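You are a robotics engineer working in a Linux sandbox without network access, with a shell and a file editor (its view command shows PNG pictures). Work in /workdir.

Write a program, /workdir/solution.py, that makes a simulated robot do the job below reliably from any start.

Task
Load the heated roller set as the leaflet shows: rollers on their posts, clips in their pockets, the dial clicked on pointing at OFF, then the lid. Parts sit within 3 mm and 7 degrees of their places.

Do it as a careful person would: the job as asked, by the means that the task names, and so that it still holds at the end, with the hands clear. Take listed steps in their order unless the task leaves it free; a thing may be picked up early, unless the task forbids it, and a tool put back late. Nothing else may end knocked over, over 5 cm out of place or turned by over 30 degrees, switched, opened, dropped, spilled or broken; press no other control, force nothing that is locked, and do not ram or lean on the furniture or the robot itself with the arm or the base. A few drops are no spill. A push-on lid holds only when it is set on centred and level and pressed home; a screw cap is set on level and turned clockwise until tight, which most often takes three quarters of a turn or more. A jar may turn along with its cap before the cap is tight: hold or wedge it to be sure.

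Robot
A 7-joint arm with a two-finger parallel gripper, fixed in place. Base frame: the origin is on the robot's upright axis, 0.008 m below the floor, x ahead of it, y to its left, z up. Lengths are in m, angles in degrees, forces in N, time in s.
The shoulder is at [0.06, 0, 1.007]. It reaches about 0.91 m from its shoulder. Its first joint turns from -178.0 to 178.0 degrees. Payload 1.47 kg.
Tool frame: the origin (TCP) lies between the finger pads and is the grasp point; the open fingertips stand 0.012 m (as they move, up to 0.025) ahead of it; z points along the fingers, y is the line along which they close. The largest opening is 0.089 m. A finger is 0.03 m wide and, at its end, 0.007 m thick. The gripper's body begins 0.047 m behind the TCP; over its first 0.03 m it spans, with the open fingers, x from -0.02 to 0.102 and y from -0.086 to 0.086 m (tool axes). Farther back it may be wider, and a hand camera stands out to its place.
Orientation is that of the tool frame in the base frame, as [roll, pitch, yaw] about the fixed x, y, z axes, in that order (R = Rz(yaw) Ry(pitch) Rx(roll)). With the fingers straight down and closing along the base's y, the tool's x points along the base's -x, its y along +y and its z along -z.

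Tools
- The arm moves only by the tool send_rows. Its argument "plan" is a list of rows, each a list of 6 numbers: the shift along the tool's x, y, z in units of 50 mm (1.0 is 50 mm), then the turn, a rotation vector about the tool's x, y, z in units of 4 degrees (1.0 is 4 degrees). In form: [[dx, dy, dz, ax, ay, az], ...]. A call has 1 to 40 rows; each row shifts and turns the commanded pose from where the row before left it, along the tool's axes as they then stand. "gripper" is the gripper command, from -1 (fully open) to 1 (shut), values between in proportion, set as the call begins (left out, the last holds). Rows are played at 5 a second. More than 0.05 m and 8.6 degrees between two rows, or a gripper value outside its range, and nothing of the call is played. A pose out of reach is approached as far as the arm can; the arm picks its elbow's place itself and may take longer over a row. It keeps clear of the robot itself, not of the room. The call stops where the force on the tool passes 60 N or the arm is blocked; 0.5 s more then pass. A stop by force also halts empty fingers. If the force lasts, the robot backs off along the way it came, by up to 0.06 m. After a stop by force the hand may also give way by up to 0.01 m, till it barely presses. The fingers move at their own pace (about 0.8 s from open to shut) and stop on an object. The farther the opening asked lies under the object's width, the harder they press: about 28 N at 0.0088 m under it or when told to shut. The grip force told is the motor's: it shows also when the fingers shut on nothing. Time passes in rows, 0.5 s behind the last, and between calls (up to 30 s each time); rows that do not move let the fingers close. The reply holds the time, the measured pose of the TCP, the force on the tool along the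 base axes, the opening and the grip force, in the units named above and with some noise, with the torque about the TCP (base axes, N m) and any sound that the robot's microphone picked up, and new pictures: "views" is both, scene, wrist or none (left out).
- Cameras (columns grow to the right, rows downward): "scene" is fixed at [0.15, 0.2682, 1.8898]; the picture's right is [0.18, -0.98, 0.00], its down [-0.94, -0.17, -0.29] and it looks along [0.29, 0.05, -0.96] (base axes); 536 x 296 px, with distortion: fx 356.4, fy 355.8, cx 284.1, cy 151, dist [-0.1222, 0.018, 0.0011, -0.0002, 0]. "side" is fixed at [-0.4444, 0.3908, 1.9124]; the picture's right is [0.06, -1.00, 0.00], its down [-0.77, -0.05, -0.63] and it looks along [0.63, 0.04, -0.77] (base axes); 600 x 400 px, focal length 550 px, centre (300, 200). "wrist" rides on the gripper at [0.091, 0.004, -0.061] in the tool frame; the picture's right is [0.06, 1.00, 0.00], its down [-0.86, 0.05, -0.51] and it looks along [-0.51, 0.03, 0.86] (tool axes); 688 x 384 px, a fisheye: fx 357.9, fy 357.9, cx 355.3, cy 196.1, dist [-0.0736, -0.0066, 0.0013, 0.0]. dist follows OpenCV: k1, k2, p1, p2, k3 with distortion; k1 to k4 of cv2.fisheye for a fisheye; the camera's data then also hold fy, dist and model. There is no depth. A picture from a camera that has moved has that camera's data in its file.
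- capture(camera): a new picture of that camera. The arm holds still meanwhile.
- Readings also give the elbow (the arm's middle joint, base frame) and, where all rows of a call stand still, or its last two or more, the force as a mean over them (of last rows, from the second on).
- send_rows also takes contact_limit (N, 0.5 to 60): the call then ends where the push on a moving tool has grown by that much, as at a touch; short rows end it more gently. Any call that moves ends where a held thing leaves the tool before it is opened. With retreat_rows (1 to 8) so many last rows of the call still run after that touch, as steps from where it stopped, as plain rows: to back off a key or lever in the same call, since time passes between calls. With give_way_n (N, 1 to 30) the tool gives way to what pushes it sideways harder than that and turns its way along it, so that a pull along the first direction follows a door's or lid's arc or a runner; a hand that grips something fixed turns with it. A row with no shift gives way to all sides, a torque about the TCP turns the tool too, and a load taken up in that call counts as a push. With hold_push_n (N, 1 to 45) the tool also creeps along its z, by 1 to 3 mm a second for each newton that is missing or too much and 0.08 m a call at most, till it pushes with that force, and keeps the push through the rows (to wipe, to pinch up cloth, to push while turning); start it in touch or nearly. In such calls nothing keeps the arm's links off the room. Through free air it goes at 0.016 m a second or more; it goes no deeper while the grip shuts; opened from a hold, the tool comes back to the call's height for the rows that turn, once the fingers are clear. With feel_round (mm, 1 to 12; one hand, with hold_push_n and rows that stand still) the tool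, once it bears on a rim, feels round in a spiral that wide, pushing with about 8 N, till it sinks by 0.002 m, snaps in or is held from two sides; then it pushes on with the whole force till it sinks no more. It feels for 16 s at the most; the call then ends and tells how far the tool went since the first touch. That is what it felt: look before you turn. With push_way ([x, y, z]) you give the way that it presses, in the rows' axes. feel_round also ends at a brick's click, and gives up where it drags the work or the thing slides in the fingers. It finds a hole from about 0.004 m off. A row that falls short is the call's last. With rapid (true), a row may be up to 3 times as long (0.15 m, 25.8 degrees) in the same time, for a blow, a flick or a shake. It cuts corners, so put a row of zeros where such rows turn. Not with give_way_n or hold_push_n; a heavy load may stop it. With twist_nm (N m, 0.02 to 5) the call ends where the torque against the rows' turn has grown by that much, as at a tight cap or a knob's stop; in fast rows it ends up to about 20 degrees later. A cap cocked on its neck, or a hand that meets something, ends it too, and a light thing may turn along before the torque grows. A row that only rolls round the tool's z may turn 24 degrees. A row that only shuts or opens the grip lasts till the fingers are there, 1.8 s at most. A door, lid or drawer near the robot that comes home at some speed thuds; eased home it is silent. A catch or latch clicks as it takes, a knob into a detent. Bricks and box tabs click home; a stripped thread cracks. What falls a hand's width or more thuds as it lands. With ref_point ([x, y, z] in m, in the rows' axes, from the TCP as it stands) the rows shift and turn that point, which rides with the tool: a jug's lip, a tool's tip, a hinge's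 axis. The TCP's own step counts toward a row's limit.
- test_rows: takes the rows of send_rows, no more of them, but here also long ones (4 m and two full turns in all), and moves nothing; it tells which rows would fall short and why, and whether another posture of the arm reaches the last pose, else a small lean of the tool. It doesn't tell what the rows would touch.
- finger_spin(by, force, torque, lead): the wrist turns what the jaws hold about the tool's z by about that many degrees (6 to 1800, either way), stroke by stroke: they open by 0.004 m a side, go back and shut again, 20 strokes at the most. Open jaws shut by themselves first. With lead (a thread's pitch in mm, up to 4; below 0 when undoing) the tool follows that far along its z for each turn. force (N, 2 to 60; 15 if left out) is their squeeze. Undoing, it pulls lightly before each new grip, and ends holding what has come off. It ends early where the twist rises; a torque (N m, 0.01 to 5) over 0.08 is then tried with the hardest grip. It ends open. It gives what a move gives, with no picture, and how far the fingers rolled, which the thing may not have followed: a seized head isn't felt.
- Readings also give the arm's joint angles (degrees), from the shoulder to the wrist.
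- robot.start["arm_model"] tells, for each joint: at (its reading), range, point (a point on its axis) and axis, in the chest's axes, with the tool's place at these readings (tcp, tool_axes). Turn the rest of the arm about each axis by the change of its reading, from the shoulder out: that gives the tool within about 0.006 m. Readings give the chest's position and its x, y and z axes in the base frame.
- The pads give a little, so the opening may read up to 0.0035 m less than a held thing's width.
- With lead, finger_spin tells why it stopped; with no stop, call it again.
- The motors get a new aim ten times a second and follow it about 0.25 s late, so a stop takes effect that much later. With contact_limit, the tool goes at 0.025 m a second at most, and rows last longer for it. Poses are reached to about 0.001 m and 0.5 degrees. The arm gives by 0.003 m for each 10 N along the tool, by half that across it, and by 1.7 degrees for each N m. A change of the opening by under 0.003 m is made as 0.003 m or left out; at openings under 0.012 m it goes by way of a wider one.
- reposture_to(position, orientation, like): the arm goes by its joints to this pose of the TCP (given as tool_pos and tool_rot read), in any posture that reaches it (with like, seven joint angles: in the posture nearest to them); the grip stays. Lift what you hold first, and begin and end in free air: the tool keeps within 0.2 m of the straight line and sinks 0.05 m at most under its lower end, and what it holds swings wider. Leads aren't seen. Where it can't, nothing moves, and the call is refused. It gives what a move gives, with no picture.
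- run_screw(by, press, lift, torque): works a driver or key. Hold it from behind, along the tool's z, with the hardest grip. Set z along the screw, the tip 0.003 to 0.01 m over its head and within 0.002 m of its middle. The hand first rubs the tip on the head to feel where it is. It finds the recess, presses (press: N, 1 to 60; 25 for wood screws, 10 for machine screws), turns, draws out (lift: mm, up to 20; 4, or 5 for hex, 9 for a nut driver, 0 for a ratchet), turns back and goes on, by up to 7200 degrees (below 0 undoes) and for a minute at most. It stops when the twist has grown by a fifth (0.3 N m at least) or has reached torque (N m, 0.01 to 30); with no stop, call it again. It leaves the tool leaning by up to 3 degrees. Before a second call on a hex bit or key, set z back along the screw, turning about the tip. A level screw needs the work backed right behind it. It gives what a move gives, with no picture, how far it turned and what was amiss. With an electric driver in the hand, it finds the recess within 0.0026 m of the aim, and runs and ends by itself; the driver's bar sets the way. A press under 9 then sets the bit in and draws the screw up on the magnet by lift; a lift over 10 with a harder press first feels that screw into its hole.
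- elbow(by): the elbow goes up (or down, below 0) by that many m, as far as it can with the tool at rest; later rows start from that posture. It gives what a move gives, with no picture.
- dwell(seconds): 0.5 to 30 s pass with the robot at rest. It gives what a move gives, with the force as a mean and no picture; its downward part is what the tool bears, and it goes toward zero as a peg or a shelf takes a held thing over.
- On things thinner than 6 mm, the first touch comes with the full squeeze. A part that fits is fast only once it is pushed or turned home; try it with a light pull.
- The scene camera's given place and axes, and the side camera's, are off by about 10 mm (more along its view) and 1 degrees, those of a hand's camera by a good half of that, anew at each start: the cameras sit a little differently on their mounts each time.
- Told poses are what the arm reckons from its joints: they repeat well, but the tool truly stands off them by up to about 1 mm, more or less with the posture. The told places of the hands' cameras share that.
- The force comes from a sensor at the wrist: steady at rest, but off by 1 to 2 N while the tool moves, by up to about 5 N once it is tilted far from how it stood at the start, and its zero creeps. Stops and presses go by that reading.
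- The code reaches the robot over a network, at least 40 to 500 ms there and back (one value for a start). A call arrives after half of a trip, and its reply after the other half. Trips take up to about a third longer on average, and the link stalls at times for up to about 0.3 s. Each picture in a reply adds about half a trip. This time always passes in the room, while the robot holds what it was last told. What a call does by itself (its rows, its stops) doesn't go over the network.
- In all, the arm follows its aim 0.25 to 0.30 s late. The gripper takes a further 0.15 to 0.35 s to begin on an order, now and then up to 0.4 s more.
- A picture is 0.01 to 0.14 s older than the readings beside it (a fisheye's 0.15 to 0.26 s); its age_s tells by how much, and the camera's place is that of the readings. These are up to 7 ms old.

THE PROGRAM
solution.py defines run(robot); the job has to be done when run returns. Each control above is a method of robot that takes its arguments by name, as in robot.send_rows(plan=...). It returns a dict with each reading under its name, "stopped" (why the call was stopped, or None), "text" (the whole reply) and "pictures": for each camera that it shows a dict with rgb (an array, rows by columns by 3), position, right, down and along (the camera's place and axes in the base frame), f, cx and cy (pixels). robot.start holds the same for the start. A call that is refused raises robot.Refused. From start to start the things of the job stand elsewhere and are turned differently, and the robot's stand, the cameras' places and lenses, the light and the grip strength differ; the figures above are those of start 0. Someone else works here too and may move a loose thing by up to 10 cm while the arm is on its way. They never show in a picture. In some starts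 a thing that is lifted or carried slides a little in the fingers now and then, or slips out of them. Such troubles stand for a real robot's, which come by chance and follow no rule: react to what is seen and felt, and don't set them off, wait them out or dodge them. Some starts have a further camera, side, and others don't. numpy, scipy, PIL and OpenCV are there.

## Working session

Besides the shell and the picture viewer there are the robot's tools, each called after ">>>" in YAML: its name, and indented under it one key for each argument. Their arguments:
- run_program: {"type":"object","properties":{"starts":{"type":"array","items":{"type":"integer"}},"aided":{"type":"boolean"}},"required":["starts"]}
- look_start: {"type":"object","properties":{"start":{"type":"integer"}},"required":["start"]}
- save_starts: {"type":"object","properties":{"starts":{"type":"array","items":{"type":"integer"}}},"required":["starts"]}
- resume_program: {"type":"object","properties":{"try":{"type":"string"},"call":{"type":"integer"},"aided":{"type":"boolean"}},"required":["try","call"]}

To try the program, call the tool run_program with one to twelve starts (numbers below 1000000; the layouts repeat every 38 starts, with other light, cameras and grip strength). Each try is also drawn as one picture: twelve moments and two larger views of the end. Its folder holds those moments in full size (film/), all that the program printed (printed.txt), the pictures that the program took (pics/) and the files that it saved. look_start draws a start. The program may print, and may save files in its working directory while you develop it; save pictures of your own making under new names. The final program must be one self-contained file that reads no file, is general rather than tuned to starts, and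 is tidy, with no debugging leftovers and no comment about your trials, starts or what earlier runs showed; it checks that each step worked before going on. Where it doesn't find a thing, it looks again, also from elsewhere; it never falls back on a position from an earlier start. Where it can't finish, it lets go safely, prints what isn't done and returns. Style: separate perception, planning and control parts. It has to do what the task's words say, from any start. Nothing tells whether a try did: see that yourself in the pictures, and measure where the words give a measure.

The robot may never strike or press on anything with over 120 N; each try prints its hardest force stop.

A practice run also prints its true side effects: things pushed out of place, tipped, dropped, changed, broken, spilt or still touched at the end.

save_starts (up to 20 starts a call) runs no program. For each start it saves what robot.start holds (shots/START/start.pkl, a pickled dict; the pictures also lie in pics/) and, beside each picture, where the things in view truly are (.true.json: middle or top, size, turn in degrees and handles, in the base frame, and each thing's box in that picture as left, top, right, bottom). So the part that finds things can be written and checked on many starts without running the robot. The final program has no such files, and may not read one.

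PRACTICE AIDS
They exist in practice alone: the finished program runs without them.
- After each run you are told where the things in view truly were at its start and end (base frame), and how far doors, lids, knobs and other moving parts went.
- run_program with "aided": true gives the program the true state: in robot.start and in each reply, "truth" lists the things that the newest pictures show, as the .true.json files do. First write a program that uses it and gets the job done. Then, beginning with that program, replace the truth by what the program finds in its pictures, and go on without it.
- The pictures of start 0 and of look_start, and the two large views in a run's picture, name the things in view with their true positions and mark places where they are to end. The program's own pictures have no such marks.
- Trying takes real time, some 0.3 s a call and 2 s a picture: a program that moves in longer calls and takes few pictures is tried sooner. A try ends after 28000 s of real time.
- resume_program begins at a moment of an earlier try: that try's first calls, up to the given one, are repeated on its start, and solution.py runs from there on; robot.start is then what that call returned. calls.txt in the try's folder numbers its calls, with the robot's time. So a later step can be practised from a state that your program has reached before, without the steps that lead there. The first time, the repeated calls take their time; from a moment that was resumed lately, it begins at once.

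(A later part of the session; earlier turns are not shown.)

```bash
cd /workdir && cat src/10_model.py
```

```text
# ======================================================================================
# The model of the set (millimetres at nominal size; the true size is measured at each start)
# ======================================================================================

ROLLER_RADII = {"large": 18.0, "medium": 14.0, "small": 11.0}
ROLLER_PAINTS = {"large": "yellow", "medium": "blue", "small": "pink"}
ROLLER_HEIGHT = 63.0
POST_RADII = {"large": 10.0, "medium": 7.0, "small": 4.7}
POST_ROWS = {"large": 66.0, "medium": 16.0, "small": -28.0}
POST_COLUMNS = (-110.0, -57.0, -4.0, 49.0)
POST_HEIGHT = 45.0
DECK = 46.0
POCKET_COLUMN, POCKET_ROWS = 106.0, (72.0, 38.0, 4.0, -30.0)
SHAFT, LID_MIDDLE = (90.2, -81.0), (0.0, 21.0)
LAMP, LETTER_O, OFF_TICK = (16.5, -81.0), (48.0, -81.0), (73.6, -81.0)
LID_TOP, HANDLE_TOP = 76.9, 97.7
# In widths of the leaflet: the section of its leaning board, then the back edge of its foot.
LEAFLET_SECTION = np.array([(0, 0), (0, 0.007), (0.348, 0.636), (0.353, 0.634), (0.45, 0)])
ORDER = ("large", "medium", "small", "clip", "dial", "lid")


def box(xs, ys, zs):
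    return np.array(list(itertools.product(xs, ys, zs)), float)


def disc(size, height, middle=(0, 0), sides=32):
    return np.array([toward(a) * size + (*middle, height) for a in np.arange(sides) * 360 / sides])


def oblong(half_x, half_y, height, middle):
    return np.array([(1, -1, 0), (1, 1, 0), (-1, 1, 0), (-1, -1, 0)]) * (half_x, half_y, 0) + (
        *middle, height)


def drum(size, low, high, middle=(0, 0), sides=32):
    return np.vstack([disc(size, z, middle, sides) for z in (low, high)])


def prism(xs, section):
    return np.array([(x, y, z) for x in xs for y, z in section], float)


def bevelled(half_x, half_y, low, high, bevel):
    x, y = half_x - bevel, half_y - bevel
    return np.vstack([box((-half_x, half_x), (-y, y), (low + bevel, high - bevel)),
                      box((-x, x), (-half_y, half_y), (low + bevel, high - bevel)),
                      box((-x, x), (-y, y), (low, high))])


def skin(corner_sets, spacing):
    """Points all over the faces of convex bodies, but for their undersides."""
    points = []
    for corners in corner_sets:
        hull = ConvexHull(corners)
        for triangle in corners[hull.simplices[hull.equations[:, 2] > -0.99]]:
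            count = int(length(triangle - np.roll(triangle, 1, axis=0)).max() / spacing) + 1
            i, j = np.triu_indices(count + 1)
            points.append(np.stack([i, j - i, count - j], axis=1) @ triangle / count)
    points = np.vstack(points)
    points = points[np.argsort(-points[:, 2])]
    return points[np.unique((points / spacing).round(), axis=0, return_index=True)[1]]


class Solids:
    """Convex bodies, each given by the planes of its faces."""

    def __init__(self, planes):
        self.planes = list(planes)
        self.stack = np.vstack(self.planes)
        self.firsts = np.cumsum([0] + [len(p) for p in self.planes[:-1]])

    @classmethod
    def around(cls, corner_sets):
        return cls(np.unique(ConvexHull(c).equations.round(7), axis=0) for c in corner_sets)

    @classmethod
    def joined(cls, groups):
        return cls(p for group in groups for p in group.planes)

    def at(self, place):
        back = inverse(place)
        return Solids(p @ back for p in self.planes)

    def grown(self, margin):
        return Solids(p - (0, 0, 0, margin) for p in self.planes)

    def distance(self, points):
        """For each point, at most its distance from the nearest body (below 0 inside)."""
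        heights = points @ self.stack[:, :3].T + self.stack[:, 3]
        return np.maximum.reduceat(heights, self.firsts, axis=1).min(axis=1)

    def entries(self, eye, points):
        """Where each ray enters each body, as a share of the way to its point (inf: never)."""
        rates = (points - eye) @ self.stack[:, :3].T + 1e-12
        shares = -(self.stack[:, :3] @ eye + self.stack[:, 3]) / rates
        enter = np.maximum.reduceat(np.where(rates < 0, shares, 0), self.firsts, axis=1)
        leave = np.minimum.reduceat(np.where(rates > 0, shares, np.inf), self.firsts, axis=1)
        return np.where(enter < leave, enter, np.inf)


class Shape:
    """How a thing looks: points on the edges of its convex pieces and of its printed marks."""

    def __init__(self, pieces, marks, scale, spacing=2.0, above=-1.0, lines=()):
        """`lines`: edges (start, end, normal) of tinted faces that show from one side only."""
        rows = []

        def add(a, b, faces, outward, paint, is_mark, step):
            count = np.clip(round(length(b - a) / step), 1, 36)
            for share in (np.arange(count) + 0.5) / count:
                rows.append((a + (b - a) * share, unit(b - a), faces, unit(outward), paint, is_mark))

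        for corners, paint in pieces:
            hull = ConvexHull(corners)
            for i, j in itertools.product(range(len(hull.simplices) * bool(paint)), range(3)):
                faces = hull.equations[[i, hull.neighbors[i, j]], :3]
                if i < hull.neighbors[i, j] and faces[0] @ faces[1] < 0.9999:
                    a, b = corners[np.delete(hull.simplices[i], j)]
                    if max(a[2], b[2]) > above:
                        add(a, b, faces, faces.sum(axis=0), paint, False, spacing)
        for border, paint in marks:
            for a, b in zip(border, np.roll(border, -1, axis=0)):
                add(a, b, np.array([Z, -Z]), np.cross(b - a, Z), paint, True, min(spacing, 2.0))
        for a, b, normal in lines:
            add(a, b, np.array([normal, -Z]), np.cross(b - a, normal), "tinted", True, spacing)
        self.points, self.tangents, self.faces, self.outward, self.paints, self.is_mark = (
            np.array(column) for column in zip(*rows))
        self.points *= scale * MM
        self.corners = [corners * scale * MM for corners, _ in pieces]
        self.solids = Solids.around(self.corners)
        self.piece_paints = np.array([paint or "" for _, paint in pieces])

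    def outline(self, eye):
        """Indices of the edge points that show from `eye` (given in the thing's own frame)."""
        sight = self.points - eye
        index = np.flatnonzero(np.einsum("nfk,nk->nf", self.faces, sight).prod(axis=1) < 0)
        points, sight = self.points[index], sight[index]
        aside = unit(np.cross(self.tangents[index], sight))
        aside *= np.sign((aside * self.outward[index]).sum(axis=1))[:, None]
        entries = self.solids.entries(eye, points + aside * 0.004 * length(sight)[:, None])
        entries[:, self.piece_paints == "tinted"] = np.inf
        hidden = (entries < 1 - (2 * MM / length(sight))[:, None]).any(axis=1)
        alike = self.paints[index, None] == self.piece_paints
        merged = (np.isfinite(entries) & alike).any(axis=1) & ~self.is_mark[index]
        return index[~hidden & ~merged]


@dataclass
class Grip:
    """A way to pinch a part: along `axis` (None: any diameter) at a height on the part, with
    the fingertips `depth` beyond that, and no lower than `floor` on the upright part. The
    fingers come `askew` degrees off the axis, and turn the part by that much as they close."""
    axis: object
    height: float
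    width: float
    depth: float
    floor: float = 0.0
    askew: float = 0.0
    cost: float = 0.0


@dataclass
class Kind:
    """A sort of part. Its frame has the origin under its middle and z up as it is fitted.

    Only the first of the `grips` serves for fitting it. It may sit in a seat at any of the
    `spins`, and meets the seat's rim at the height `mouth`. `rests` are the directions in its
    frame that can point up while it lies on the table.
    """
    name: str
    paint: str
    shape: Shape
    hull: list
    grips: list
    seats: list
    spins: tuple
    mouth: float
    rests: list

    def __post_init__(self):
        self.bulk = Solids.around(self.hull)
        self.corners = np.vstack(self.hull)
        self.skin = skin(self.hull, np.clip(np.ptp(self.corners) / 20, 0.004, 0.01))
        self.height = self.corners[:, 2].max()
        self.middle = Z * self.height / 2
        self.girth = length(self.corners[:, :2]).max()
        self.is_round = self.grips[0].axis is None
        solid = self.hull[-1]
        self.core = 0.8 * skin([solid], np.ptp(solid, axis=0).max() / 5) + 0.2 * solid.mean(axis=0)

    def resting(self, rotation, middle, level):
        """The pose, so turned, with the middle over `middle` and the lowest point at `level`."""
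        lowest = (self.corners @ rotation[2]).min()
        return pose(rotation, (*(middle - rotation @ self.middle)[:2], level - lowest))

    def rests_toward(self, side):
        """The rests; those of a round part turned about its axis toward a direction."""
        return [turn(Z, heading(side) * self.is_round) @ up for up in self.rests]

    def flipped(self, place, axis=Y):
        return place @ turned_about(self.middle, turn(axis, 180))


class Kit:
    """All things of the set at one size."""

    def __init__(self, scale):
        self.scale, self.mm = scale, scale * MM
        kinds = [self._roller(name) for name in ROLLER_RADII]
        self.kinds = {k.name: k for k in kinds + [self._clip(), self._dial(), self._lid()]}
        self._heaters = {}
        body, *fixtures = self.heater().corners
        self.heater_skin = np.vstack([skin([body], 0.008), skin(fixtures, 0.005)])

    def heater(self, loaded=()):
        """The heater's shape with rollers on the given (kind, seat number) places."""
        key = frozenset(place for place in loaded if place[0] in ROLLER_RADII)
        if key not in self._heaters:
            self._heaters[key] = self._heater(key)
        return self._heaters[key]

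    def _heater(self, loaded):
        fixtures = [box((79, 134), (-45.5, 87.5), (DECK, DECK + 9.4)),
                    drum(3.2, DECK, DECK + 9, SHAFT, 8)]
        marks = [(disc(5.2, DECK + 0.1, LAMP, 16), "red"), (disc(4.8, DECK, LETTER_O, 24), "white"),
                 (oblong(2.6, 1.5, DECK, OFF_TICK), "white")]
        marks += [(oblong(22.5, 11.3, DECK + 9.5, (POCKET_COLUMN, y)), "black") for y in POCKET_ROWS]
        for (name, y), (number, x) in itertools.product(POST_ROWS.items(), enumerate(POST_COLUMNS)):
            if (name, number) in loaded:
                fixtures.append(drum(ROLLER_RADII[name], DECK, DECK + ROLLER_HEIGHT, (x, y), 12))
                marks.append((disc(4.0, DECK + ROLLER_HEIGHT + 0.7, (x, y), 8), "red"))
            else:
                fixtures.append(drum(POST_RADII[name] + 0.5, DECK, DECK + POST_HEIGHT, (x, y), 10))
                outer, inner = (disc(ROLLER_RADII[name] + d, DECK, (x, y), 20) for d in (2.6, -1.45))
                marks += [(outer, ROLLER_PAINTS[name]), (inner[::-1], ROLLER_PAINTS[name])]
        body = bevelled(144.4, 102.4, 2.0, DECK, 2.3)
        return Shape([(body, "black")] + [(c, None) for c in fixtures], marks, self.scale, 6.0, 8.0)

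    def _seat(self, x, y, lift=0.0, yaw=0.0):
        return pose(turn(Z, yaw), np.array([x, y, DECK + lift]) * self.mm)

    def _roller(self, name):
        size, paint, top, mm = ROLLER_RADII[name], ROLLER_PAINTS[name], ROLLER_HEIGHT, self.mm
        pieces = [drum(size, 0.8, 2.5), drum(size - 0.85, 0, top), drum(size, top - 2.5, top)]
        return Kind(
            name, paint,
            Shape([(c, paint) for c in pieces], [(disc(4.0, top + 0.7, sides=16), "red")],
                  self.scale, 3.0),
            hull=[drum(size, 0, top, sides=16) * mm],
            grips=[Grip(None, height * mm, 2 * size * mm, 11 * mm) for height in (top - 9, 39, 24, 9)]
            + [Grip(Z, top / 2 * mm, top * mm, 8 * mm)],
            seats=[self._seat(x, POST_ROWS[name]) for x in POST_COLUMNS],
            spins=tuple(range(0, 360, 15)), mouth=POST_HEIGHT * mm, rests=[Z, X, -X, -Z])

    def _clip(self):
        mm, pieces = self.mm, []
        half = [prism((-12.8, 12.8), [(1.9, 21.5), (3.9, 20.9), (8.4, 36.1), (6.4, 36.7)]),
                prism((-21.5, 21.5), [(1.5, 21), (2.6, 23.1), (9.8, 15.3), (8.2, 13.7)])]
        for x in np.linspace(-20.5, 20.5, 7):
            half.append(prism((x - 1, x + 1), [(8.0, 14.2), (9.8, 15.3), (10.5, 7.5), (8.6, 7.5)]))
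            half.append(prism((x - 1, x + 1), [(8.6, 7.5), (10.5, 7.5), (8.5, 0.5), (7.0, 0.8)]))
        for side in (1, -1):
            pieces += [(c * (1, side, 1), "white") for c in half]
        pieces.append((box((-12.2, 12.2), (-2.2, 2.2), (21.5, 25)), "white"))
        section = [(side * y, z) for y, z in ((8.5, 0), (10.5, 7), (8.3, 36.5)) for side in (1, -1)]
        return Kind(
            "clip", "white", Shape(pieces, [], self.scale),
            hull=[prism((-22, 22), section) * mm],
            grips=[Grip(Y, height * mm, 21 * mm, (height - 8) * mm, floor=2 * mm) for height in (11, 17)]
            + [Grip(X, height * mm, 44 * mm, 8 * mm) for height in (15, 20)]
            + [Grip(Z, 18.5 * mm, 36 * mm, 8 * mm)]
            + [Grip(Y, 17 * mm, 21 * mm, 9 * mm, 2 * mm, askew, cost=4) for askew in (14, -14, 26, -26)]
            + [Grip(toward(yaw), 15 * mm, 47 * mm, 8 * mm, cost=6) for yaw in (22, -22, 38, -38)],
            seats=[self._seat(POCKET_COLUMN, y) for y in POCKET_ROWS],
            spins=(0, 180), mouth=10 * mm,
            rests=[Z, turn(X, 94) @ Z, turn(X, -94) @ Z, X, -X, -Z])

    def _dial(self):
        mm = self.mm
        pointer = oblong(5.6, 1.3, 15.7, (6.7, 0))
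        return Kind(
            "dial", "grey",
            Shape([(drum(12.5, 0, 15), "grey")], [(pointer, "reddish")], self.scale, 1.0),
            hull=[drum(12.5, 0, 15, sides=16) * mm],
            grips=[Grip(None, height * mm, 25 * mm, 6.5 * mm) for height in (10, 12, 3)]
            + [Grip(Z, 7.5 * mm, 15 * mm, 6 * mm)],
            seats=[self._seat(*SHAFT, lift=2.0, yaw=180.0)],
            spins=(0,), mouth=7 * mm, rests=[Z, X, -X, -Z])

    def _lid(self):
        mm = self.mm
        cover = np.vstack([bevelled(140.6, 77.9, 0, LID_TOP, 1.5), oblong(140.6, 77.9, 0, (0, 0))])
        handle = bevelled(39.2, 7.6, LID_TOP, HANDLE_TOP, 2.0)
        low, high = (oblong(138.7, 75.5, height, (0, 0)) for height in (2.5, 71.2))
        inner_edges, floor = [], (LID_TOP + 1) * mm
        for i in range(4):
            inward = np.cross(Z, unit(low[i] - low[i - 1]))
            inner_edges += [(low[i], low[i - 1], inward), (high[i - 1], high[i], inward)]
        return Kind(
            "lid", "black",
            Shape([(handle, "black"), (cover, "tinted")], [], self.scale, 1.0, lines=inner_edges),
            hull=[cover * mm, handle * mm],
            grips=[Grip(Y, (HANDLE_TOP - 7) * mm, 16 * mm, 9 * mm, floor),
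                   Grip(X, (HANDLE_TOP - 7) * mm, 80 * mm, 9 * mm, floor)]
            + [Grip(toward(yaw), (HANDLE_TOP - 4) * mm, 78 * mm, 9 * mm, floor, cost=4)
               for yaw in (0, 22, -22)],
            seats=[self._seat(*LID_MIDDLE)], spins=(0, 180), mouth=6 * mm, rests=[Z])


def finger_reach(gap):
    """How far the fingertips stand ahead of the TCP at this opening."""
    return 0.0115 + np.sqrt(0.055 ** 2 - (gap / 2 - 0.009) ** 2) - 0.042


def hand_pieces(gap):
    """Corners of the convex pieces of the gripper in the tool frame; the first two are fingers."""
    tip, pad = finger_reach(gap) / MM, gap / 2 / MM
    finger = np.vstack([box((-15, 15), (pad, pad + 7), (tip, tip - 40)),
                        box((-7, 7), (pad + 12,), (tip - 10, tip - 40))])
    knuckle = prism((-18, 18), [(pad, tip - 36), (pad + 18, tip - 36), (pad + 36, tip - 58),
                                (pad, tip - 58)])
    links = box((-20, 20), (-pad - 42, pad + 42), (tip - 58, -100))
    palm = box((-40, 40), (-60, 60), (-72, -150))
    camera = box((20, 112), (-32, 32), (-42, -110))
    wrist = box((-50, 50), (-50, 50), (-150, -290))
    pairs = [piece * (1, side, 1) for piece in (finger, knuckle) for side in (1, -1)]
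    return [piece * MM for piece in pairs + [links, palm, camera, wrist]]
```

```bash
cd /workdir && cat src/20_perception.py
```

```text
# ======================================================================================
# Perception
# ======================================================================================

# For each paint: the colour map that shows it, and whether it is lighter (1) or darker (-1)
# than other things of the same hue.
PAINTS = {"yellow": ("yellow", 0), "blue": ("blue", 0), "pink": ("pink", 0), "red": ("red", 0),
          "white": ("neutral", 1), "grey": ("neutral", 0), "black": ("neutral", -1),
          "paper": ("neutral", 0), "tinted": ("any", -1), "reddish": ("reddish", 0)}
GLOW = 12.0


def tones(rgb):
    """Lightness, redness and yellowness as logarithms, so that light and cast only add."""
    r, g, b = np.moveaxis(np.log(rgb + GLOW), -1, 0)
    return (r + g + b) / 3, r - g, (r + g) / 2 - b


def smooth(image, sigma):
    return cv2.GaussianBlur(image, (0, 0), sigma)


def pick(image, pixels):
    """The image's values at pixel places of any array shape."""
    coordinates = [pixels[..., 1], pixels[..., 0]]
    return map_coordinates(image, coordinates, order=1, mode="nearest")


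def camera_pose(picture):
    axes = np.array([picture["right"], picture["down"], picture["along"]]).T
    return pose(Rotation.from_matrix(axes).as_matrix(), picture["position"])


class View:
    """One picture of the hand's fisheye camera."""

    def __init__(self, picture, tool, gap, mount_error, table_hue):
        self.rgb = np.asarray(picture["rgb"], np.float32)
        self.size = np.array(self.rgb.shape[1::-1])
        self.focal = np.array([picture["f"], picture.get("fy", picture["f"])])
        self.centre = np.array([picture["cx"], picture["cy"]])
        self.bend = np.append(np.asarray(picture["dist"], float)[3::-1], 1.0)
        self.told, self.tool = camera_pose(picture), tool
        self.pose = self.told @ mount_error
        self.finger_pieces = [apply(tool, piece) for piece in hand_pieces(gap)[:5]]
        self.fingers = Solids.around(self.finger_pieces).grown(MM)
        r, g, b = np.moveaxis(smooth(self.rgb, 0.6), -1, 0)
        self.channels = [(r + g + b) / 3, 1.6 * (r - g), 0.9 * ((r + g) / 2 - b)]
        self.set_table_hue(table_hue)

    @property
    def eye(self):
        return self.pose[:3, 3]

    def project(self, points, camera=None):
        local = apply(inverse(self.pose if camera is None else camera), points)
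        angle = np.minimum(np.arctan2(length(local[..., :2]), local[..., 2]), 1.7)
        bent = angle * np.polyval(self.bend, angle ** 2)
        return unit(local[..., :2]) * bent[..., None] * self.focal + self.centre

    def on_level(self, pixels, level):
        """Where the rays through these pixels meet a level plane."""
        flat = (np.asarray(pixels) - self.centre) / self.focal
        angles = np.linspace(0, 1.5, 300)
        angle = np.interp(length(flat), angles * np.polyval(self.bend, angles ** 2), angles)
        local = np.concatenate([unit(flat) * np.sin(angle)[..., None], np.cos(angle)[..., None]], -1)
        rays = local @ self.pose[:3, :3].T
        return self.eye + rays * ((level - self.eye[2]) / np.minimum(rays[..., 2:], -0.02))

    def colours(self, pixels):
        return np.stack([pick(channel, pixels) for channel in self.channels], axis=-1)

    def pixels_per_metre(self, points):
        return self.focal[0] / length(points - self.eye)

    def frames(self, pixels, margin=3):
        return (((pixels > margin) & (pixels < self.size - 1 - margin)).all(axis=-1)
                & (length((pixels - self.centre) / self.focal) < 0.93))

    def shows(self, points, blockers=None):
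        """Which points are in the picture and not behind the fingers or the given bodies."""
        free = self.frames(self.project(points))
        for solids in (self.fingers, blockers):
            if solids is not None and free.any():
                free[free] = solids.entries(self.eye, points[free]).min(axis=1) > 0.99
        return free

    def set_table_hue(self, hue):
        """Makes the colour maps. Colours count relative to the table, which undoes the cast."""
        soft = smooth(self.rgb, 0.9)
        (light, red, yellow), burnt = tones(soft), ramp(soft[..., 0], 243, 250)
        hues = np.stack([red, yellow], axis=-1)[::4, ::4][((light > 4.4) & (burnt == 0))[::4, ::4]]
        if hue is None:
            greener = hues[hues[:, 0] <= np.quantile(hues[:, 0], 0.4)] if len(hues) else [(0, 0)]
            hue = np.median(greener, axis=0)
        for _ in range(3):
            alike = hues[length(hues - hue) < 0.035]
            hue = np.median(alike, axis=0) if len(alike) > 1200 else hue
        self.table_hue = hue
        red, yellow = red - hue[0], yellow - hue[1]
        table = (1 - ramp(np.hypot(red, 0.6 * yellow), 0.028, 0.052)) * (1 - burnt)
        weights = cv2.resize(table * (light > 4.2), None, fx=0.25, fy=0.25) + 1e-6
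        small = cv2.resize(light, None, fx=0.25, fy=0.25)
        usual = (small * weights).sum() / weights.sum()
        level = (smooth(small * weights, 5) + 0.01 * usual) / (smooth(weights, 5) + 0.01)
        light = light - cv2.resize(level, tuple(self.size))
        table *= 1 - ramp(light, 0.18, 0.3)
        neutral = (1 - table) * (1 - ramp(np.hypot(red - 0.05, 0.7 * yellow), 0.13, 0.19))
        lit = ramp(light, -1.5, -1.1)
        self.redness = red
        self.maps = {
            "table": table * ramp(light, -0.9, -0.6),
            "neutral": neutral,
            "pale": neutral * ramp(light, -0.5, -0.3),
            "dark": neutral * ramp(-light, 0.0, 0.2),
            "reddish": ramp(red - cv2.blur(red, (15, 15)), 0.02, 0.12),
            "any": np.ones_like(light),
            "yellow": ramp(yellow - 0.8 * np.abs(red - 0.08), 0.12, 0.26) * lit,
            "blue": ramp(-0.6 * red - 0.8 * yellow, 0.11, 0.2) * ramp(-red, 0, 0.05) * lit,
            "pink": ramp(red - 0.6 * np.abs(yellow - 0.03), 0.15, 0.23) * lit,
            "red": ramp(red + 0.7 * yellow, 0.42, 0.85) * ramp(red - 0.5 * yellow, 0.05, 0.25),
        }

    def silhouette(self, corner_sets, place=np.eye(4), grow=0):
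        """The pixels that convex pieces cover, widened (or narrowed, below 0) by some pixels."""
        mask = np.zeros(self.size[::-1], np.uint8)
        for corners in corner_sets:
            local = apply(inverse(self.pose) @ place, corners)
            ahead, behind = local[local[:, 2] >= 0.01], local[local[:, 2] < 0.01]
            if len(ahead):
                cuts = [a + (b - a) * (a[2] - 0.01) / (a[2] - b[2]) for a in ahead for b in behind]
                local = np.vstack([ahead, *cuts])
                rim = cv2.convexHull((local[:, :2] / local[:, 2:]).astype(np.float32))[:, 0]
                rim = unit(np.insert(rim, 2, 1, axis=1))
                rim = np.linspace(rim, np.roll(rim, -1, axis=0), 12, axis=1).reshape(-1, 3)
                cv2.fillPoly(mask, [self.project(rim, np.eye(4)).round().astype(np.int32)], 1)
        return (cv2.dilate if grow > 0 else cv2.erode)(mask, round_kernel(2 * abs(grow) + 1)) > 0


class Probes:
    """Short search lines across a shape's expected outline, and the edges found on them."""

    STEP = 0.5

    def __init__(self, views, shape, place, blockers, most=500):
        chosen = []
        for view in views:
            index = shape.outline(apply(inverse(place), view.eye))
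            index = index[view.shows(apply(place, shape.points[index]), blockers)]
            chosen.append(index[np.linspace(0, len(index) - 1, min(most, len(index))).astype(int)])
        index = np.concatenate(chosen)
        self.views, self.owners = views, np.repeat(range(len(views)), list(map(len, chosen)))
        self.paints, self.is_mark = shape.paints[index], shape.is_mark[index]
        self.own_points = shape.points[index]
        self.points = apply(place, self.own_points)
        self.pixels, along, out = (self.by_view(View.project, apply(place, self.own_points + 1e-4 * d))
                                   for d in (0, shape.tangents[index], shape.outward[index]))
        self.normals = unit((along - self.pixels)[:, ::-1] * (1, -1))
        self.normals *= np.sign((self.normals * (out - self.pixels)).sum(axis=1))[:, None]

    def by_view(self, function, values, rows=True):
        """Applies a function of a view to those of the lines' values that belong to that view."""
        return np.concatenate([function(view, values[(self.owners == number) & rows])
                               for number, view in enumerate(self.views)])

    def shifts(self, motion):
        """How many pixels each outline point moves along its line under a motion."""
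        moved = self.by_view(View.project, apply(motion, self.points))
        return ((moved - self.pixels) * self.normals).sum(axis=1)

    def scan(self, reach, lenience=0.0):
        """Rates each place within `reach` pixels for being the edge of the right paint.
        `lenience` is what an edge of the wrong colour still counts."""
        half = int(np.ceil(reach / self.STEP)) + 4
        self.offsets = np.arange(-half, half + 1) * self.STEP
        lines = self.pixels[:, None] + self.normals[:, None] * self.offsets[:, None]
        values = np.moveaxis(self.by_view(View.colours, lines), -1, 0)
        slopes = gaussian_filter1d(values, 1.4, axis=2, order=1) / self.STEP
        self.slope = np.linalg.norm(slopes, axis=0)
        self.rating = ramp(self.slope / (values[0] + 30), 0.008, 0.03)
        self.rating *= (self.slope / (maximum_filter1d(self.slope, 7, axis=1) + 1e-6)) ** 2
        for paint in set(self.paints):
            rows, (name, lighter) = self.paints == paint, PAINTS[paint]
            match = self.by_view(lambda view, pixels: pick(view.maps[name], pixels), lines, rows)
            inside, outside = np.roll(match, 3, axis=1), np.roll(match, -5, axis=1)
            by_light = 0.35 + 0.35 * np.sign(-lighter * slopes[0][rows])
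            fitting = ramp(inside, 0, 0.7) * np.maximum(1 - outside, by_light)
            self.rating[rows] *= lenience + (1 - lenience) * fitting
        self.rating[:, :3] = self.rating[:, -5:] = 0

    def edges(self):
        """Each line's best nearby edge: its offset in pixels and its rating."""
        left, right = np.roll(self.slope, 1, axis=1), np.roll(self.slope, -1, axis=1)
        peaks = self.rating * ((self.slope >= left) & (self.slope > right))
        best = (peaks / (1 + (self.offsets / 2.5) ** 2)).argmax(axis=1)
        at = np.arange(len(best)), best
        curve = np.minimum(left[at] - 2 * self.slope[at] + right[at], -1e-6)
        finer = np.clip((left[at] - right[at]) / (2 * curve), -0.5, 0.5)
        return self.offsets[best] + finer * self.STEP, peaks[at]


@dataclass
class Freedom:
    """The ways a pose may be off: rows of (shift in mm, turn in degrees) in a frame, as ranges."""
    frame: np.ndarray
    ways: np.ndarray

    @classmethod
    def of(cls, frame, **ranges):
        names = ("x", "y", "z", "roll", "pitch", "yaw")
        return cls(frame, np.array([np.eye(6)[names.index(n)] * r for n, r in ranges.items() if r]))

    def motion(self, shares):
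        return self.frame @ small_motion(shares @ self.ways) @ inverse(self.frame)


@dataclass
class Fit:
    """A pose, and the share of the outline that the pictures bear out."""
    pose: np.ndarray
    support: float = 0.0
    probes: Probes = None


def fit_shape(views, shape, guess, freedom, blockers=None, lenience=0.0):
    """Moves a shape within its freedom until its outline lies on the pictures' edges."""
    count = len(freedom.ways)
    shares = np.zeros(count)

    def probe(most):
        motion = freedom.motion(shares)
        probes = Probes(views, shape, motion @ guess, blockers, most)
        rates = [probes.shifts(freedom.motion(shares + 0.01 * e) @ inverse(motion)) / 0.01
                 for e in np.eye(count)]
        return probes, np.array(rates).T

    extent = np.ones(count)
    for _ in range(4):
        probes, rates = probe(130)
        if len(rates) < 12:
            return Fit(guess)
        travel = np.sqrt((rates ** 2).mean(axis=0)) * extent
        stride = 1.0
        while np.prod(2 * np.floor(travel / stride) + 1) > 4000:
            stride *= 1.15
        steps = np.floor(travel / stride).astype(int)
        axes = [np.arange(-n, n + 1) / max(n, 1) * e for n, e in zip(steps, extent)]
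        trials = np.stack(np.meshgrid(*axes), axis=-1).reshape(-1, count)
        moves = trials @ rates.T
        probes.scan(min(np.abs(moves).max(), 70) + 2, lenience)
        width = 2 * int(stride) + 1
        rating = gaussian_filter1d(maximum_filter1d(probes.rating, width, axis=1), stride, axis=1)
        columns = np.rint((moves - probes.offsets[0]) / Probes.STEP).astype(int)
        scores = rating[np.arange(len(rates)), np.clip(columns, 0, rating.shape[1] - 1)].mean(axis=1)
        shares += trials[np.argmax(scores - 0.01 * ((shares + trials) ** 2).sum(axis=1))]
        if stride < 1.4:
            break
        extent = np.minimum(extent, 1.5 * extent / np.maximum(steps, 1))
    for _ in range(3):
        probes, rates = probe(500)
        if len(rates) < 12:
            return Fit(guess)
        probes.scan(3, lenience)
        offsets, ratings = probes.edges()
        change = np.zeros(count)
        for spread in (2.0, 1.0, 0.7, 0.7):
            weights = ratings / (1 + ((offsets - rates @ change) / spread) ** 2)
            change = np.linalg.solve(rates.T @ (rates * weights[:, None]) + 6.0 * np.eye(count),
                                     rates.T @ (weights * offsets) - 6.0 * shares)
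        shares += change
    near = 0.7 + 0.25 * MM * probes.by_view(View.pixels_per_metre, probes.points)
    hits = ramp(ratings, 0.05, 0.3) * (1 - ramp(np.abs(offsets - rates @ change), near, 2 * near))
    return Fit(freedom.motion(shares) @ guess, hits.mean(), probes)


class Grid:
    """A square of level cells around a point."""

    CELL = 0.004

    def __init__(self, middle, half):
        self.corner = middle[:2] - half
        steps = np.arange(0, 2 * half, self.CELL)
        self.places = self.corner + np.stack(np.meshgrid(steps, steps), axis=-1)

    def cells(self, points):
        return (points[..., :2] - self.corner) / self.CELL

    def lay(self, view, image, level):
        """A map over a picture, laid on the grid at a height (0 outside the picture)."""
        pixels = view.project(np.insert(self.places, 2, level, axis=-1))
        return pick(smooth(image.astype(np.float32), 1.2), pixels) * view.frames(pixels)

    def sweep(self, layers, yaws=range(0, 360, 4), allowed=True):
        """The level pose at which patterns of samples, each on its own map, sum highest."""
        margin = int(max(length(samples).max() for _, samples in layers) / self.CELL) + 2
        planes = [np.pad(plane.astype(np.float32), margin) / len(samples) for plane, samples in layers]
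        size, best = len(self.places), (-np.inf, None)
        for yaw in yaws:
            total = np.full((size, size), np.where(allowed, 0, -1000), np.float32)
            for plane, (_, samples) in zip(planes, layers):
                for i, j, _ in np.rint(samples @ turn(Z, yaw).T / self.CELL).astype(int) + margin:
                    total += plane[j:j + size, i:i + size]
            cell = np.unravel_index(total.argmax(), total.shape)
            if total[cell] > best[0]:
                best = total[cell], pose(turn(Z, yaw), (*self.places[cell], 0))
        return best[1]


def round_kernel(size):
    return cv2.getStructuringElement(cv2.MORPH_ELLIPSE, (size, size))


def patches(mask, least):
    """The pixel places of each connected patch of at least that many pixels, largest first."""
    _, labels, stats, _ = cv2.connectedComponentsWithStats(mask.astype(np.uint8))
    numbers = [n for n in np.argsort(-stats[:, 4]) if n and stats[n, 4] >= least]
    return [np.argwhere(labels == n)[:, ::-1] for n in numbers[:30]]


def opened(mask, size):
    return cv2.morphologyEx(mask.astype(np.uint8), cv2.MORPH_OPEN, round_kernel(size)) > 0


def find_heater(view, kit, table, loaded=(), blockers=None, held=(), near=None):
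    """Searches a picture for the heater by its rings and by the rollers already on it.
    `held` are bodies in the fingers; `near` is a pose that it cannot be far from."""
    grid = Grid(view.on_level(view.centre, table) if near is None else near[:3, 3], 0.36)
    open_view = ~view.silhouette([*view.finger_pieces, *held], grow=4)

    @functools.cache
    def plane(name, height, spread):
        votes = (2 * ramp(smooth(view.maps[name], 1.0), 0.05, 0.45) - 1) * open_view
        return smooth(cv2.dilate(grid.lay(view, votes, table + height * kit.mm), round_kernel(spread)), 1)

    layers = [(plane("neutral", DECK, 1), box(range(-120, 121, 30), (-80,), (0,)) * kit.mm)] * 2
    for (name, size), (number, x) in itertools.product(ROLLER_RADII.items(), enumerate(POST_COLUMNS)):
        full = (name, number) in loaded
        layers.append((plane(ROLLER_PAINTS[name], DECK + ROLLER_HEIGHT * full, 5),
                       disc(size * (0.7 if full else 1.0), 0, (x, POST_ROWS[name]), 6) * kit.mm))
    limits = () if near is None else (heading(near[:3, 0]) + np.arange(-32, 33, 4),
                                      length(grid.places - near[:2, 3]) < 0.12)
    place, shape = shifted(grid.sweep(layers, *limits), table * Z), kit.heater(loaded)
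    deck = shifted(place, DECK * kit.mm * Z)
    wide = Freedom.of(deck, x=14, y=14, z=35 * (near is None), yaw=5)
    rough = fit_shape([view], shape, place, wide, blockers)
    if near is not None:
        return rough
    freedom = Freedom.of(deck, x=5, y=5, z=8, roll=2, pitch=2, yaw=2)
    return fit_shape([view], shape, rough.pose, freedom, blockers)


def map_table(views, heater):
    """From the places that any view shows as bare table: the table's outline, and the corners
    of the leaflet on its stand (None where it is not found)."""
    level, wide, near = heater[2, 3], Grid(heater[:3, 3], 1.0), Grid(heater[:3, 3], 0.7)

    def bare(grid):
        seen = np.max([grid.lay(view, view.maps["table"], level + 0.004) for view in views], axis=0)
        under = grid.cells(apply(heater, oblong(0.15, 0.11, 0, (0, 0))))
        return cv2.fillConvexPoly(ramp(seen, 0.5, 0.85), under.round().astype(np.int32), 1.0)

    pieces = [wide.places[p[:, 1], p[:, 0]] for p in patches(opened(bare(wide) > 0.3, 7), 1500)]
    top = np.vstack([p for p in pieces if length(p - heater[:2, 3]).min() < 0.25])
    outline = np.insert(cv2.convexHull(top.astype(np.float32))[:, 0].astype(float), 2, level, axis=1)

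    free, across = bare(near), np.linspace(-0.17, 0.17, 12)
    front = near.sweep([(1 - free, box(across, (0.015, 0.05, 0.13), (0,))),
                        (free, box(across, (-0.012,), (0,))),
                        (free / 2, box((-0.27, -0.25, 0.25, 0.27), (0.02, 0.06, 0.1), (0,)))],
                       bearing(heater[:3, 3]) + np.arange(-160, -19, 4),
                       length(near.places - heater[:2, 3]) < 0.42)

    def profile(xs, ys):
        samples = apply(front, box(xs, ys, (0,))).reshape(len(xs), len(ys), 3)
        return pick(free, near.cells(samples))

    edge = profile(across, np.linspace(-0.03, 0.03, 31)).mean(axis=1) * 0.06 - 0.03
    slope = np.median((edge[6:] - edge[:6]) / (across[6:] - across[:6]))
    front = front @ pose(turn(Z, heading([1, slope])), (0, np.median(edge - slope * across), level))
    steps = np.arange(0.1, 0.34, 0.002)
    left, right = (side * (0.1 + 0.002 * (1 - profile(side * steps, (0.015, 0.03))).min(axis=1).sum())
                   for side in (-1, 1))
    if profile(across, (0.02, 0.06)).mean() > 0.3 or not 0.3 < right - left < 0.6:
        return outline, None
    return outline, fit_leaflet(views, front @ pose(position=X * (left + right) / 2), right - left)


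def fit_leaflet(views, guess, rough_width):
    """The corners of the leaflet on its stand, from the edges of its board."""
    def corners(width, count=None):
        return prism((-width / 2, width / 2), LEAFLET_SECTION[:count] * width)

    widths, freedom = rough_width - np.arange(0, 0.03, 0.002), Freedom.of(guess, x=14, y=6, yaw=1.5)
    fits = [fit_shape(views, Shape([(corners(width / MM, 4), "paper")], [], 1.0, 6.0), guess, freedom)
            for width in widths]
    good = max(fit.support for fit in fits) - 0.05
    return next(apply(fit.pose, corners(width)) for fit, width in zip(fits, widths) if fit.support > good)


def calibrate(fits, heater):
    """From several views of the heater: the camera's error on its mount, the heater's pose
    and its size relative to the model that was fitted."""
    samples = []
    for fit in fits:
        offsets, ratings = fit.probes.edges()
        good = (ratings > 0.3) & (np.abs(offsets) < 1.5) & (fit.probes.paints != "black")
        found = fit.probes.pixels + fit.probes.normals * offsets[:, None]
        samples.append((fit.probes.views[0], fit.probes.own_points[good], found[good],
                        fit.probes.normals[good]))

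    def unpack(x):
        return small_motion(x[:6]), heater @ small_motion([*x[6:9], 0, 0, x[9]]), 1 + x[10] / 100

    def misses(x):
        mount, place, size = unpack(x)
        pixels = [((view.project(apply(place, points * size), view.told @ mount) - found)
                   * normals).sum(axis=1) for view, points, found, normals in samples]
        return np.concatenate(pixels + [x[:3] / 10, x[3:6]])

    solution = least_squares(misses, np.zeros(11), loss="soft_l1", f_scale=0.7)
    return (*unpack(solution.x), float(np.median(np.abs(solution.fun))))
```

```bash
cd /workdir && sed -n 1,290p src/25_world.py
```

```text
@dataclass(eq=False)
class Part:
    """`seen_from`: the camera's distance when the pose was measured (0: seen from all sides)."""
    kind: Kind
    pose: np.ndarray
    seen_from: float = 1.0
    seat: int = None

    @property
    def middle(self):
        return apply(self.pose, self.kind.middle)

    @property
    def upright(self):
        return self.pose[2, 2] > 0.97

    @property
    def bodies(self):
        return [apply(self.pose, corners) for corners in self.kind.hull]

    def distance(self, point):
        return self.kind.bulk.at(self.pose).distance(point[None])[0]


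def is_sure(kind, fit):
    return fit.support > {"clip": 0.5, "dial": 0.55, "lid": 0.55}.get(kind.name, 0.65)


def best_fit(fits):
    return max(fits, key=lambda fit: fit.support)


def long_way(places):
    """The heading along which some places spread most."""
    return heading(np.linalg.eigh(np.cov(places[:, :2].T))[1][:, 1])


def inside_by(outline, point):
    return cv2.pointPolygonTest(outline[:, :2].astype(np.float32), tuple(map(float, point[:2])), True)


def fit_pointer(view, kind, place, blockers):
    """Turns the dial's pose about its axis to where the red pointer shows."""
    yaws, along = np.arange(0, 360, 5), np.linspace(0.3, 0.85, 8) * kind.girth
    spokes = np.array([np.outer(along, toward(yaw)) for yaw in yaws]) + kind.height * Z
    redness = pick(view.redness, view.project(apply(place, spokes))).mean(axis=1)
    place = place @ pose(turn(Z, yaws[gaussian_filter1d(redness, 1, mode="wrap").argmax()]))
    fit = fit_shape([view], kind.shape, place, Freedom.of(place, x=1, y=1, yaw=10), blockers)
    fit.support *= 0.5 + 0.5 * ramp(redness.max() - np.median(redness), 0.03, 0.08)
    return fit


def fit_tilt(views, kind, place, blockers):
    """Refines the lid's pose, first sideways and then in height and tilt."""
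    fit = Fit(place)
    for ranges in (dict(x=6, y=6), dict(x=1.5, y=1.5, z=4, roll=2, pitch=1.2, yaw=0.8)):
        fit = fit_shape(views, kind.shape, fit.pose, Freedom.of(fit.pose, **ranges), blockers, 0.3)
    return fit


def right_way_up(views, kind, place, blockers):
    """A round part's pose, turned over if the views show its dark hole where its red mark should be."""
    total = 0.0
    for view, end in itertools.product(views, (1, -1)):
        rings = apply(place, [disc(share * kind.girth, kind.height * (end > 0)) for share in (0.1, 0.78)])
        facing_share = end * unit(view.eye - rings[0, 0]) @ place[:3, 2]
        if facing_share > 0.2 and view.shows(np.vstack(rings), blockers).mean() > 0.8:
            light, red = (np.median(pick(image, view.project(rings)), axis=1)
                          for image in (view.rgb[..., 0] + 1, view.redness))
            likeness = min(light[0] / light[1], 1.0) + np.clip(red[0] - red[1], 0, 0.3)
            total += end * (facing_share - 0.2) * (likeness - 0.78)
    return kind.flipped(place) if total < 0 else place


class Sighting:
    """Finds the parts that stand on the table in one picture."""

    def __init__(self, view, kit, table, worktop, known):
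        """`known`: the corners of convex bodies that are in the picture and are no loose parts."""
        self.view, self.kit, self.table, self.worktop = view, kit, table, worktop
        self.blockers = Solids.around(known)
        self.hidden = view.silhouette(known + view.finger_pieces, grow=3)
        self.hidden |= ~view.frames(np.stack(np.meshgrid(*map(np.arange, view.size)), axis=-1))
        self.unexplained = view.silhouette([worktop], grow=-2) & ~self.hidden

    def explain(self, part):
        self.unexplained &= ~self.view.silhouette(part.bodies, grow=3)
        if part.kind.name != "lid":
            self.blockers = Solids.joined([self.blockers, part.kind.bulk.at(part.pose)])

    def share_shown(self, kind, place):
        """How much of a part is in sight; of the lid, its handle and half of it are as good as all."""
        whole, core = (self.view.shows(apply(place, points[::len(points) // 40 + 1]), self.blockers).mean()
                       for points in (kind.skin, kind.core))
        return min(2 * whole, 1.5 * core) if kind.name == "lid" else whole

    def filling(self, kind, place):
        """Which share of what is in sight of a part has its colour."""
        view, points = self.view, apply(place, kind.core)
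        pixels = view.project(points[view.shows(points, self.blockers)])
        match = np.maximum(*(pick(view.maps[name], pixels) for name in (PAINTS[kind.paint][0], "red")))
        return match.sum() / max(len(match), 3)

    def fit(self, kind, guess, spread=8.0, swivel=18.0):
        """Fits a resting part near a guess. The support tells how sure the finding is."""
        view, round_on_end = self.view, kind.is_round and abs(guess[2, 2]) > 0.9
        freedom = Freedom.of(pose(position=apply(guess, kind.middle)), x=spread, y=spread,
                             yaw=0 if round_on_end else swivel)
        fit = fit_shape([view], kind.shape, guess, freedom, self.blockers)
        if fit.support < 0.3 or self.share_shown(kind, fit.pose) < 0.5:
            return Fit(guess)
        if kind.name == "dial" and guess[2, 2] > 0.9:
            fit = fit_pointer(view, kind, fit.pose, self.blockers)
        elif kind.is_round and length(guess[:3, 3] - view.eye) < 0.25:
            fit.pose = right_way_up([view], kind, fit.pose, self.blockers)
        fit.support *= ramp(self.filling(kind, fit.pose), 0.2, 0.65)
        fit.support *= ramp(inside_by(self.worktop, apply(fit.pose, kind.middle)), -0.004, 0)
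        return fit

    def fit_patch(self, kind, pixels):
        """The best fit of an upright part to a patch of pixels."""
        places, fits = self.view.on_level(pixels, self.table + kind.height / 2), []
        for yaw in long_way(places) + np.arange(0, 1 if kind.is_round else 180, 30):
            fits.append(self.fit(kind, kind.resting(turn(Z, yaw), places.mean(axis=0), self.table), 12.0))
            covered = self.view.silhouette(kind.hull, fits[-1].pose, 1)
            fits[-1].support *= 0.7 + 0.3 * covered[pixels[:, 1], pixels[:, 0]].mean()
        return best_fit(fits)

    def spot(self, pixels):
        return self.view.on_level(pixels.mean(axis=0), self.table + 0.02)

    def leftovers(self, name, least=250, most=9000):
        """Unexplained patches of a colour whose area on the table (in square mm) is in range."""
        for pixels in patches(opened((self.view.maps[name] > 0.5) & self.unexplained, 5), 40):
            area = len(pixels) / (self.view.pixels_per_metre(self.spot(pixels)) * MM) ** 2
            if length(self.spot(pixels) - self.view.eye) < 0.7 and least < area < most:
                yield pixels

    def lids(self):
        kind = self.kit.kinds["lid"]
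        for pixels in self.leftovers("dark", 800):
            places = self.view.on_level(pixels, self.table + (HANDLE_TOP - 9) * self.kit.mm)
            guess = kind.resting(turn(Z, long_way(places)), places.mean(axis=0), self.table)
            yield kind, self.fit(kind, guess, 8.0, 8.0)

    def dotted_rollers(self):
        view = self.view
        dots = [p.mean(axis=0) for p in patches((view.maps["red"] > 0.45) & ~self.hidden, 3)]
        tops = [view.on_level(dot, self.table + ROLLER_HEIGHT * self.kit.mm) for dot in dots]
        for top in sorted(tops, key=lambda top: length(top - view.eye)):
            around = view.project(top + disc(0.008, 0, sides=8))
            for kind in (self.kit.kinds[name] for name in ROLLER_RADII):
                if (pick(view.maps[kind.paint], around).mean() > 0.5
                        and self.blockers.distance(top[None] - 0.01 * Z)[0] > 0.004):
                    yield kind, self.fit(kind, kind.resting(np.eye(3), top, self.table), 5.0)

    def patch_parts(self, name, kinds):
        for pixels in self.leftovers(name):
            yield max(((kind, self.fit_patch(kind, pixels)) for kind in kinds),
                      key=lambda pair: pair[1].support)

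    def new_parts(self, wanted, mirages):
        """Upright parts of the wanted kinds that nothing explains yet."""
        kinds = [self.kit.kinds[name] for name in ORDER if name in wanted]
        pale = [kind for kind in kinds if kind.name in ("clip", "dial")]
        sources = [self.dotted_rollers()] + [self.lids()] * ("lid" in wanted)
        sources += [self.patch_parts(k.paint, [k]) for k in kinds if k.name in ROLLER_RADII]
        sources += [self.patch_parts("neutral", pale) for _ in range(2 * bool(pale))]
        for kind, fit in itertools.chain(*sources):
            part = Part(kind, fit.pose, length(fit.pose[:3, 3] - self.view.eye))
            if any(m.kind is kind and length(m.middle - part.middle) < 0.03 for m in mirages):
                fit.support -= 0.25
            if is_sure(kind, fit) and self.blockers.distance(part.middle[None])[0] > 0.006:
                trace("new", kind.name, part.middle, fit.support)
                self.explain(part)
                yield part


class Inspection:
    """Finds a part that lies any way up, from close views of one place from several sides."""

    CELL = 0.004

    def __init__(self, world, views, middle, half, top=0.17):
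        bodies = world.fixed_bodies() + [body for part in world.loose() for body in part.bodies]
        self.world, self.views, self.case, self.known = world, views, bodies[0], Solids.around(bodies)
        steps, heights = np.arange(-half, half, self.CELL), np.arange(0.002, top, self.CELL)
        self.cells = (np.stack(np.meshgrid(steps, steps, heights, indexing="ij"), axis=-1)
                      + (*middle[:2], world.table))

    def votes(self, kind):
        """For each cell, how far the views show the kind's colour there (1) or not (below 0).
        Nothing is told by what shows beyond the table or against known things of that colour."""
        world, cells, matches, framed = self.world, self.cells.reshape(-1, 3), [], []
        name = "dark" if kind.name == "lid" else PAINTS[kind.paint][0]
        alike = [part.bodies[-1] for part in world.parts if PAINTS[part.kind.paint][0] == name]
        alike += {"neutral": [world.leaflet], "dark": [world.leaflet, self.case]}.get(name, [])
        for view in self.views:
            telling = view.silhouette([world.worktop, self.case], grow=-2) & ~view.silhouette(alike, grow=2)
            colour = np.where(view.silhouette([self.case], grow=2) & (name == "neutral"),
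                              view.maps["pale"], view.maps[name])
            colour = cv2.morphologyEx(colour * telling, cv2.MORPH_CLOSE, round_kernel(15))
            pixels = view.project(cells)
            framed.append(view.frames(pixels) & (pick(telling * 1.0, pixels) > 0.5))
            matches.append(pick(colour, pixels) * framed[-1])
        matches, framed = np.array(matches), np.array(framed)
        likely = ((matches > 0.5).sum(axis=0) > 1).reshape(self.cells.shape[:3])
        index = np.flatnonzero(binary_dilation(likely, iterations=3))
        votes = np.full(likely.size, -1.0)
        for some in np.array_split(index, len(index) // 3000 + 1) if len(index) else []:
            shown = framed[:, some] & [view.shows(cells[some], self.known) for view in self.views]
            vote = (shown * (2.5 * matches[:, some] - 1.5)).sum(axis=0) / (shown.sum(axis=0) + 1)
            votes[some] = np.where(self.known.distance(cells[some]) > 0, np.maximum(vote, -1), -1)
        return votes.reshape(likely.shape)

    def clumps(self, votes, count=3):
        """Groups of cells where the votes are densest, the best first."""
        cells, density = self.cells.reshape(-1, 3), gaussian_filter(votes, 1.5).ravel()
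        for _ in range(count):
            if density.max() < -0.2:
                return
            near = np.flatnonzero(length(cells - cells[density.argmax()]) < 0.05)
            yield cells[near[np.argsort(-density[near])[:250]]]
            density[near] = -1

    def guesses(self, kind, votes, spots, count=30):
        """The poses about some spots, each turned another way, that gather the most votes."""
        step, found = 15 if kind.is_round else 30, []
        for tilt in range(0, 181, step):
            on_end = tilt in (0, 180)
            for side, half in itertools.product(range(0, 1 if kind.is_round or on_end else 180, step),
                                                (0,) if on_end else (0, 180)):
                yaws = half + np.arange(0, 1 if kind.is_round and on_end else 180, 15)
                rotations = np.array([turn(Z, yaw) @ turn(toward(side), tilt) for yaw in yaws])
                points = spots[:, None, None] + (kind.core - kind.middle) @ rotations.transpose(0, 2, 1)
                cells = np.moveaxis((points - self.cells[0, 0, 0]) / self.CELL, -1, 0)
                scores = map_coordinates(votes, cells, order=0, mode="grid-constant", cval=-1).mean(axis=2)
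                i, j = np.unravel_index(scores.argmax(), scores.shape)
                found.append((scores.max() + 0.1 * (tilt % 90 == side % 90 == 0),
                              pose(rotations[j], spots[i] - rotations[j] @ kind.middle)))
        found.sort(key=lambda pair: -pair[0])
        return [place for score, place in found[:count] if score > 0]

    def settled(self, kind, fit):
        """The fit laid flat on the table, if it is nearly so."""
        rotation, middle = fit.pose[:3, :3], apply(fit.pose, kind.middle)
        up = max((rotation @ up for up in kind.rests_toward(rotation[2])), key=lambda up: up[2])
        place = kind.resting(swing(up, Z) @ rotation, middle, self.world.table)
        if angle_between(up, Z) > 10 or length(apply(place, kind.middle) - middle) > 0.005:
            return fit
        freedom = Freedom.of(pose(position=middle), x=3, y=3, yaw=6)
        flat = fit_shape(self.views, kind.shape, place, freedom, self.known, 0.15)
        flat.support += 0.08
        return best_fit([fit, flat])

    def find(self, kind):
        fit, votes = Fit(np.eye(4)), self.votes(kind)
        guesses = (guess for spots in self.clumps(votes) for guess in self.guesses(kind, votes, spots))
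        for number, guess in enumerate(guesses):
            if number > 10 and fit.support > 0.95 - 0.005 * number:
                break
            freedom = Freedom.of(guess @ pose(position=kind.middle), x=5, y=5, z=5, roll=15, pitch=15,
                                 yaw=0 if kind.is_round else 15)
            free = fit_shape(self.views, kind.shape, guess, freedom, self.known, 0.15)
            fit = best_fit([fit, self.settled(kind, free)])
        if kind.is_round and fit.support:
            fit.pose = right_way_up(self.views, kind, fit.pose, self.known)
        return fit

    def lid_poses(self, kind):
        """Likely poses of the lid: from the line of its handle, and rolled about that line."""
        votes, centre = self.votes(kind), kind.hull[-1].mean(axis=0)
        solid, handle = self.cells[votes > 0.4], Shape([(kind.hull[-1] / MM, "black")], [], 1.0)

        def fitted(shape, place, **ranges):
            freedom = Freedom.of(place @ pose(position=centre), **ranges)
            return fit_shape(self.views, shape, place, freedom, self.known, 0.3)

        bars = []
        for spots in self.clumps(votes):
            for _ in range(3):
                near = length(solid - spots.mean(axis=0)) < 0.05
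                spots = solid[near] if near.sum() > 50 else spots
            for pitch in range(-36, 37, 18):
                rotation = turn(Z, long_way(spots)) @ turn(Y, pitch)
                guess = pose(rotation, spots.mean(axis=0) - rotation @ centre)
                bars.append(fitted(handle, guess, x=12, y=6, z=10, pitch=12, yaw=10))
        for roll in range(-40, 41, 10) if bars else ():
            place = best_fit(bars).pose @ turned_about(centre, turn(X, roll))
            place = fitted(kind.shape, place, roll=8, pitch=7, yaw=5).pose
```

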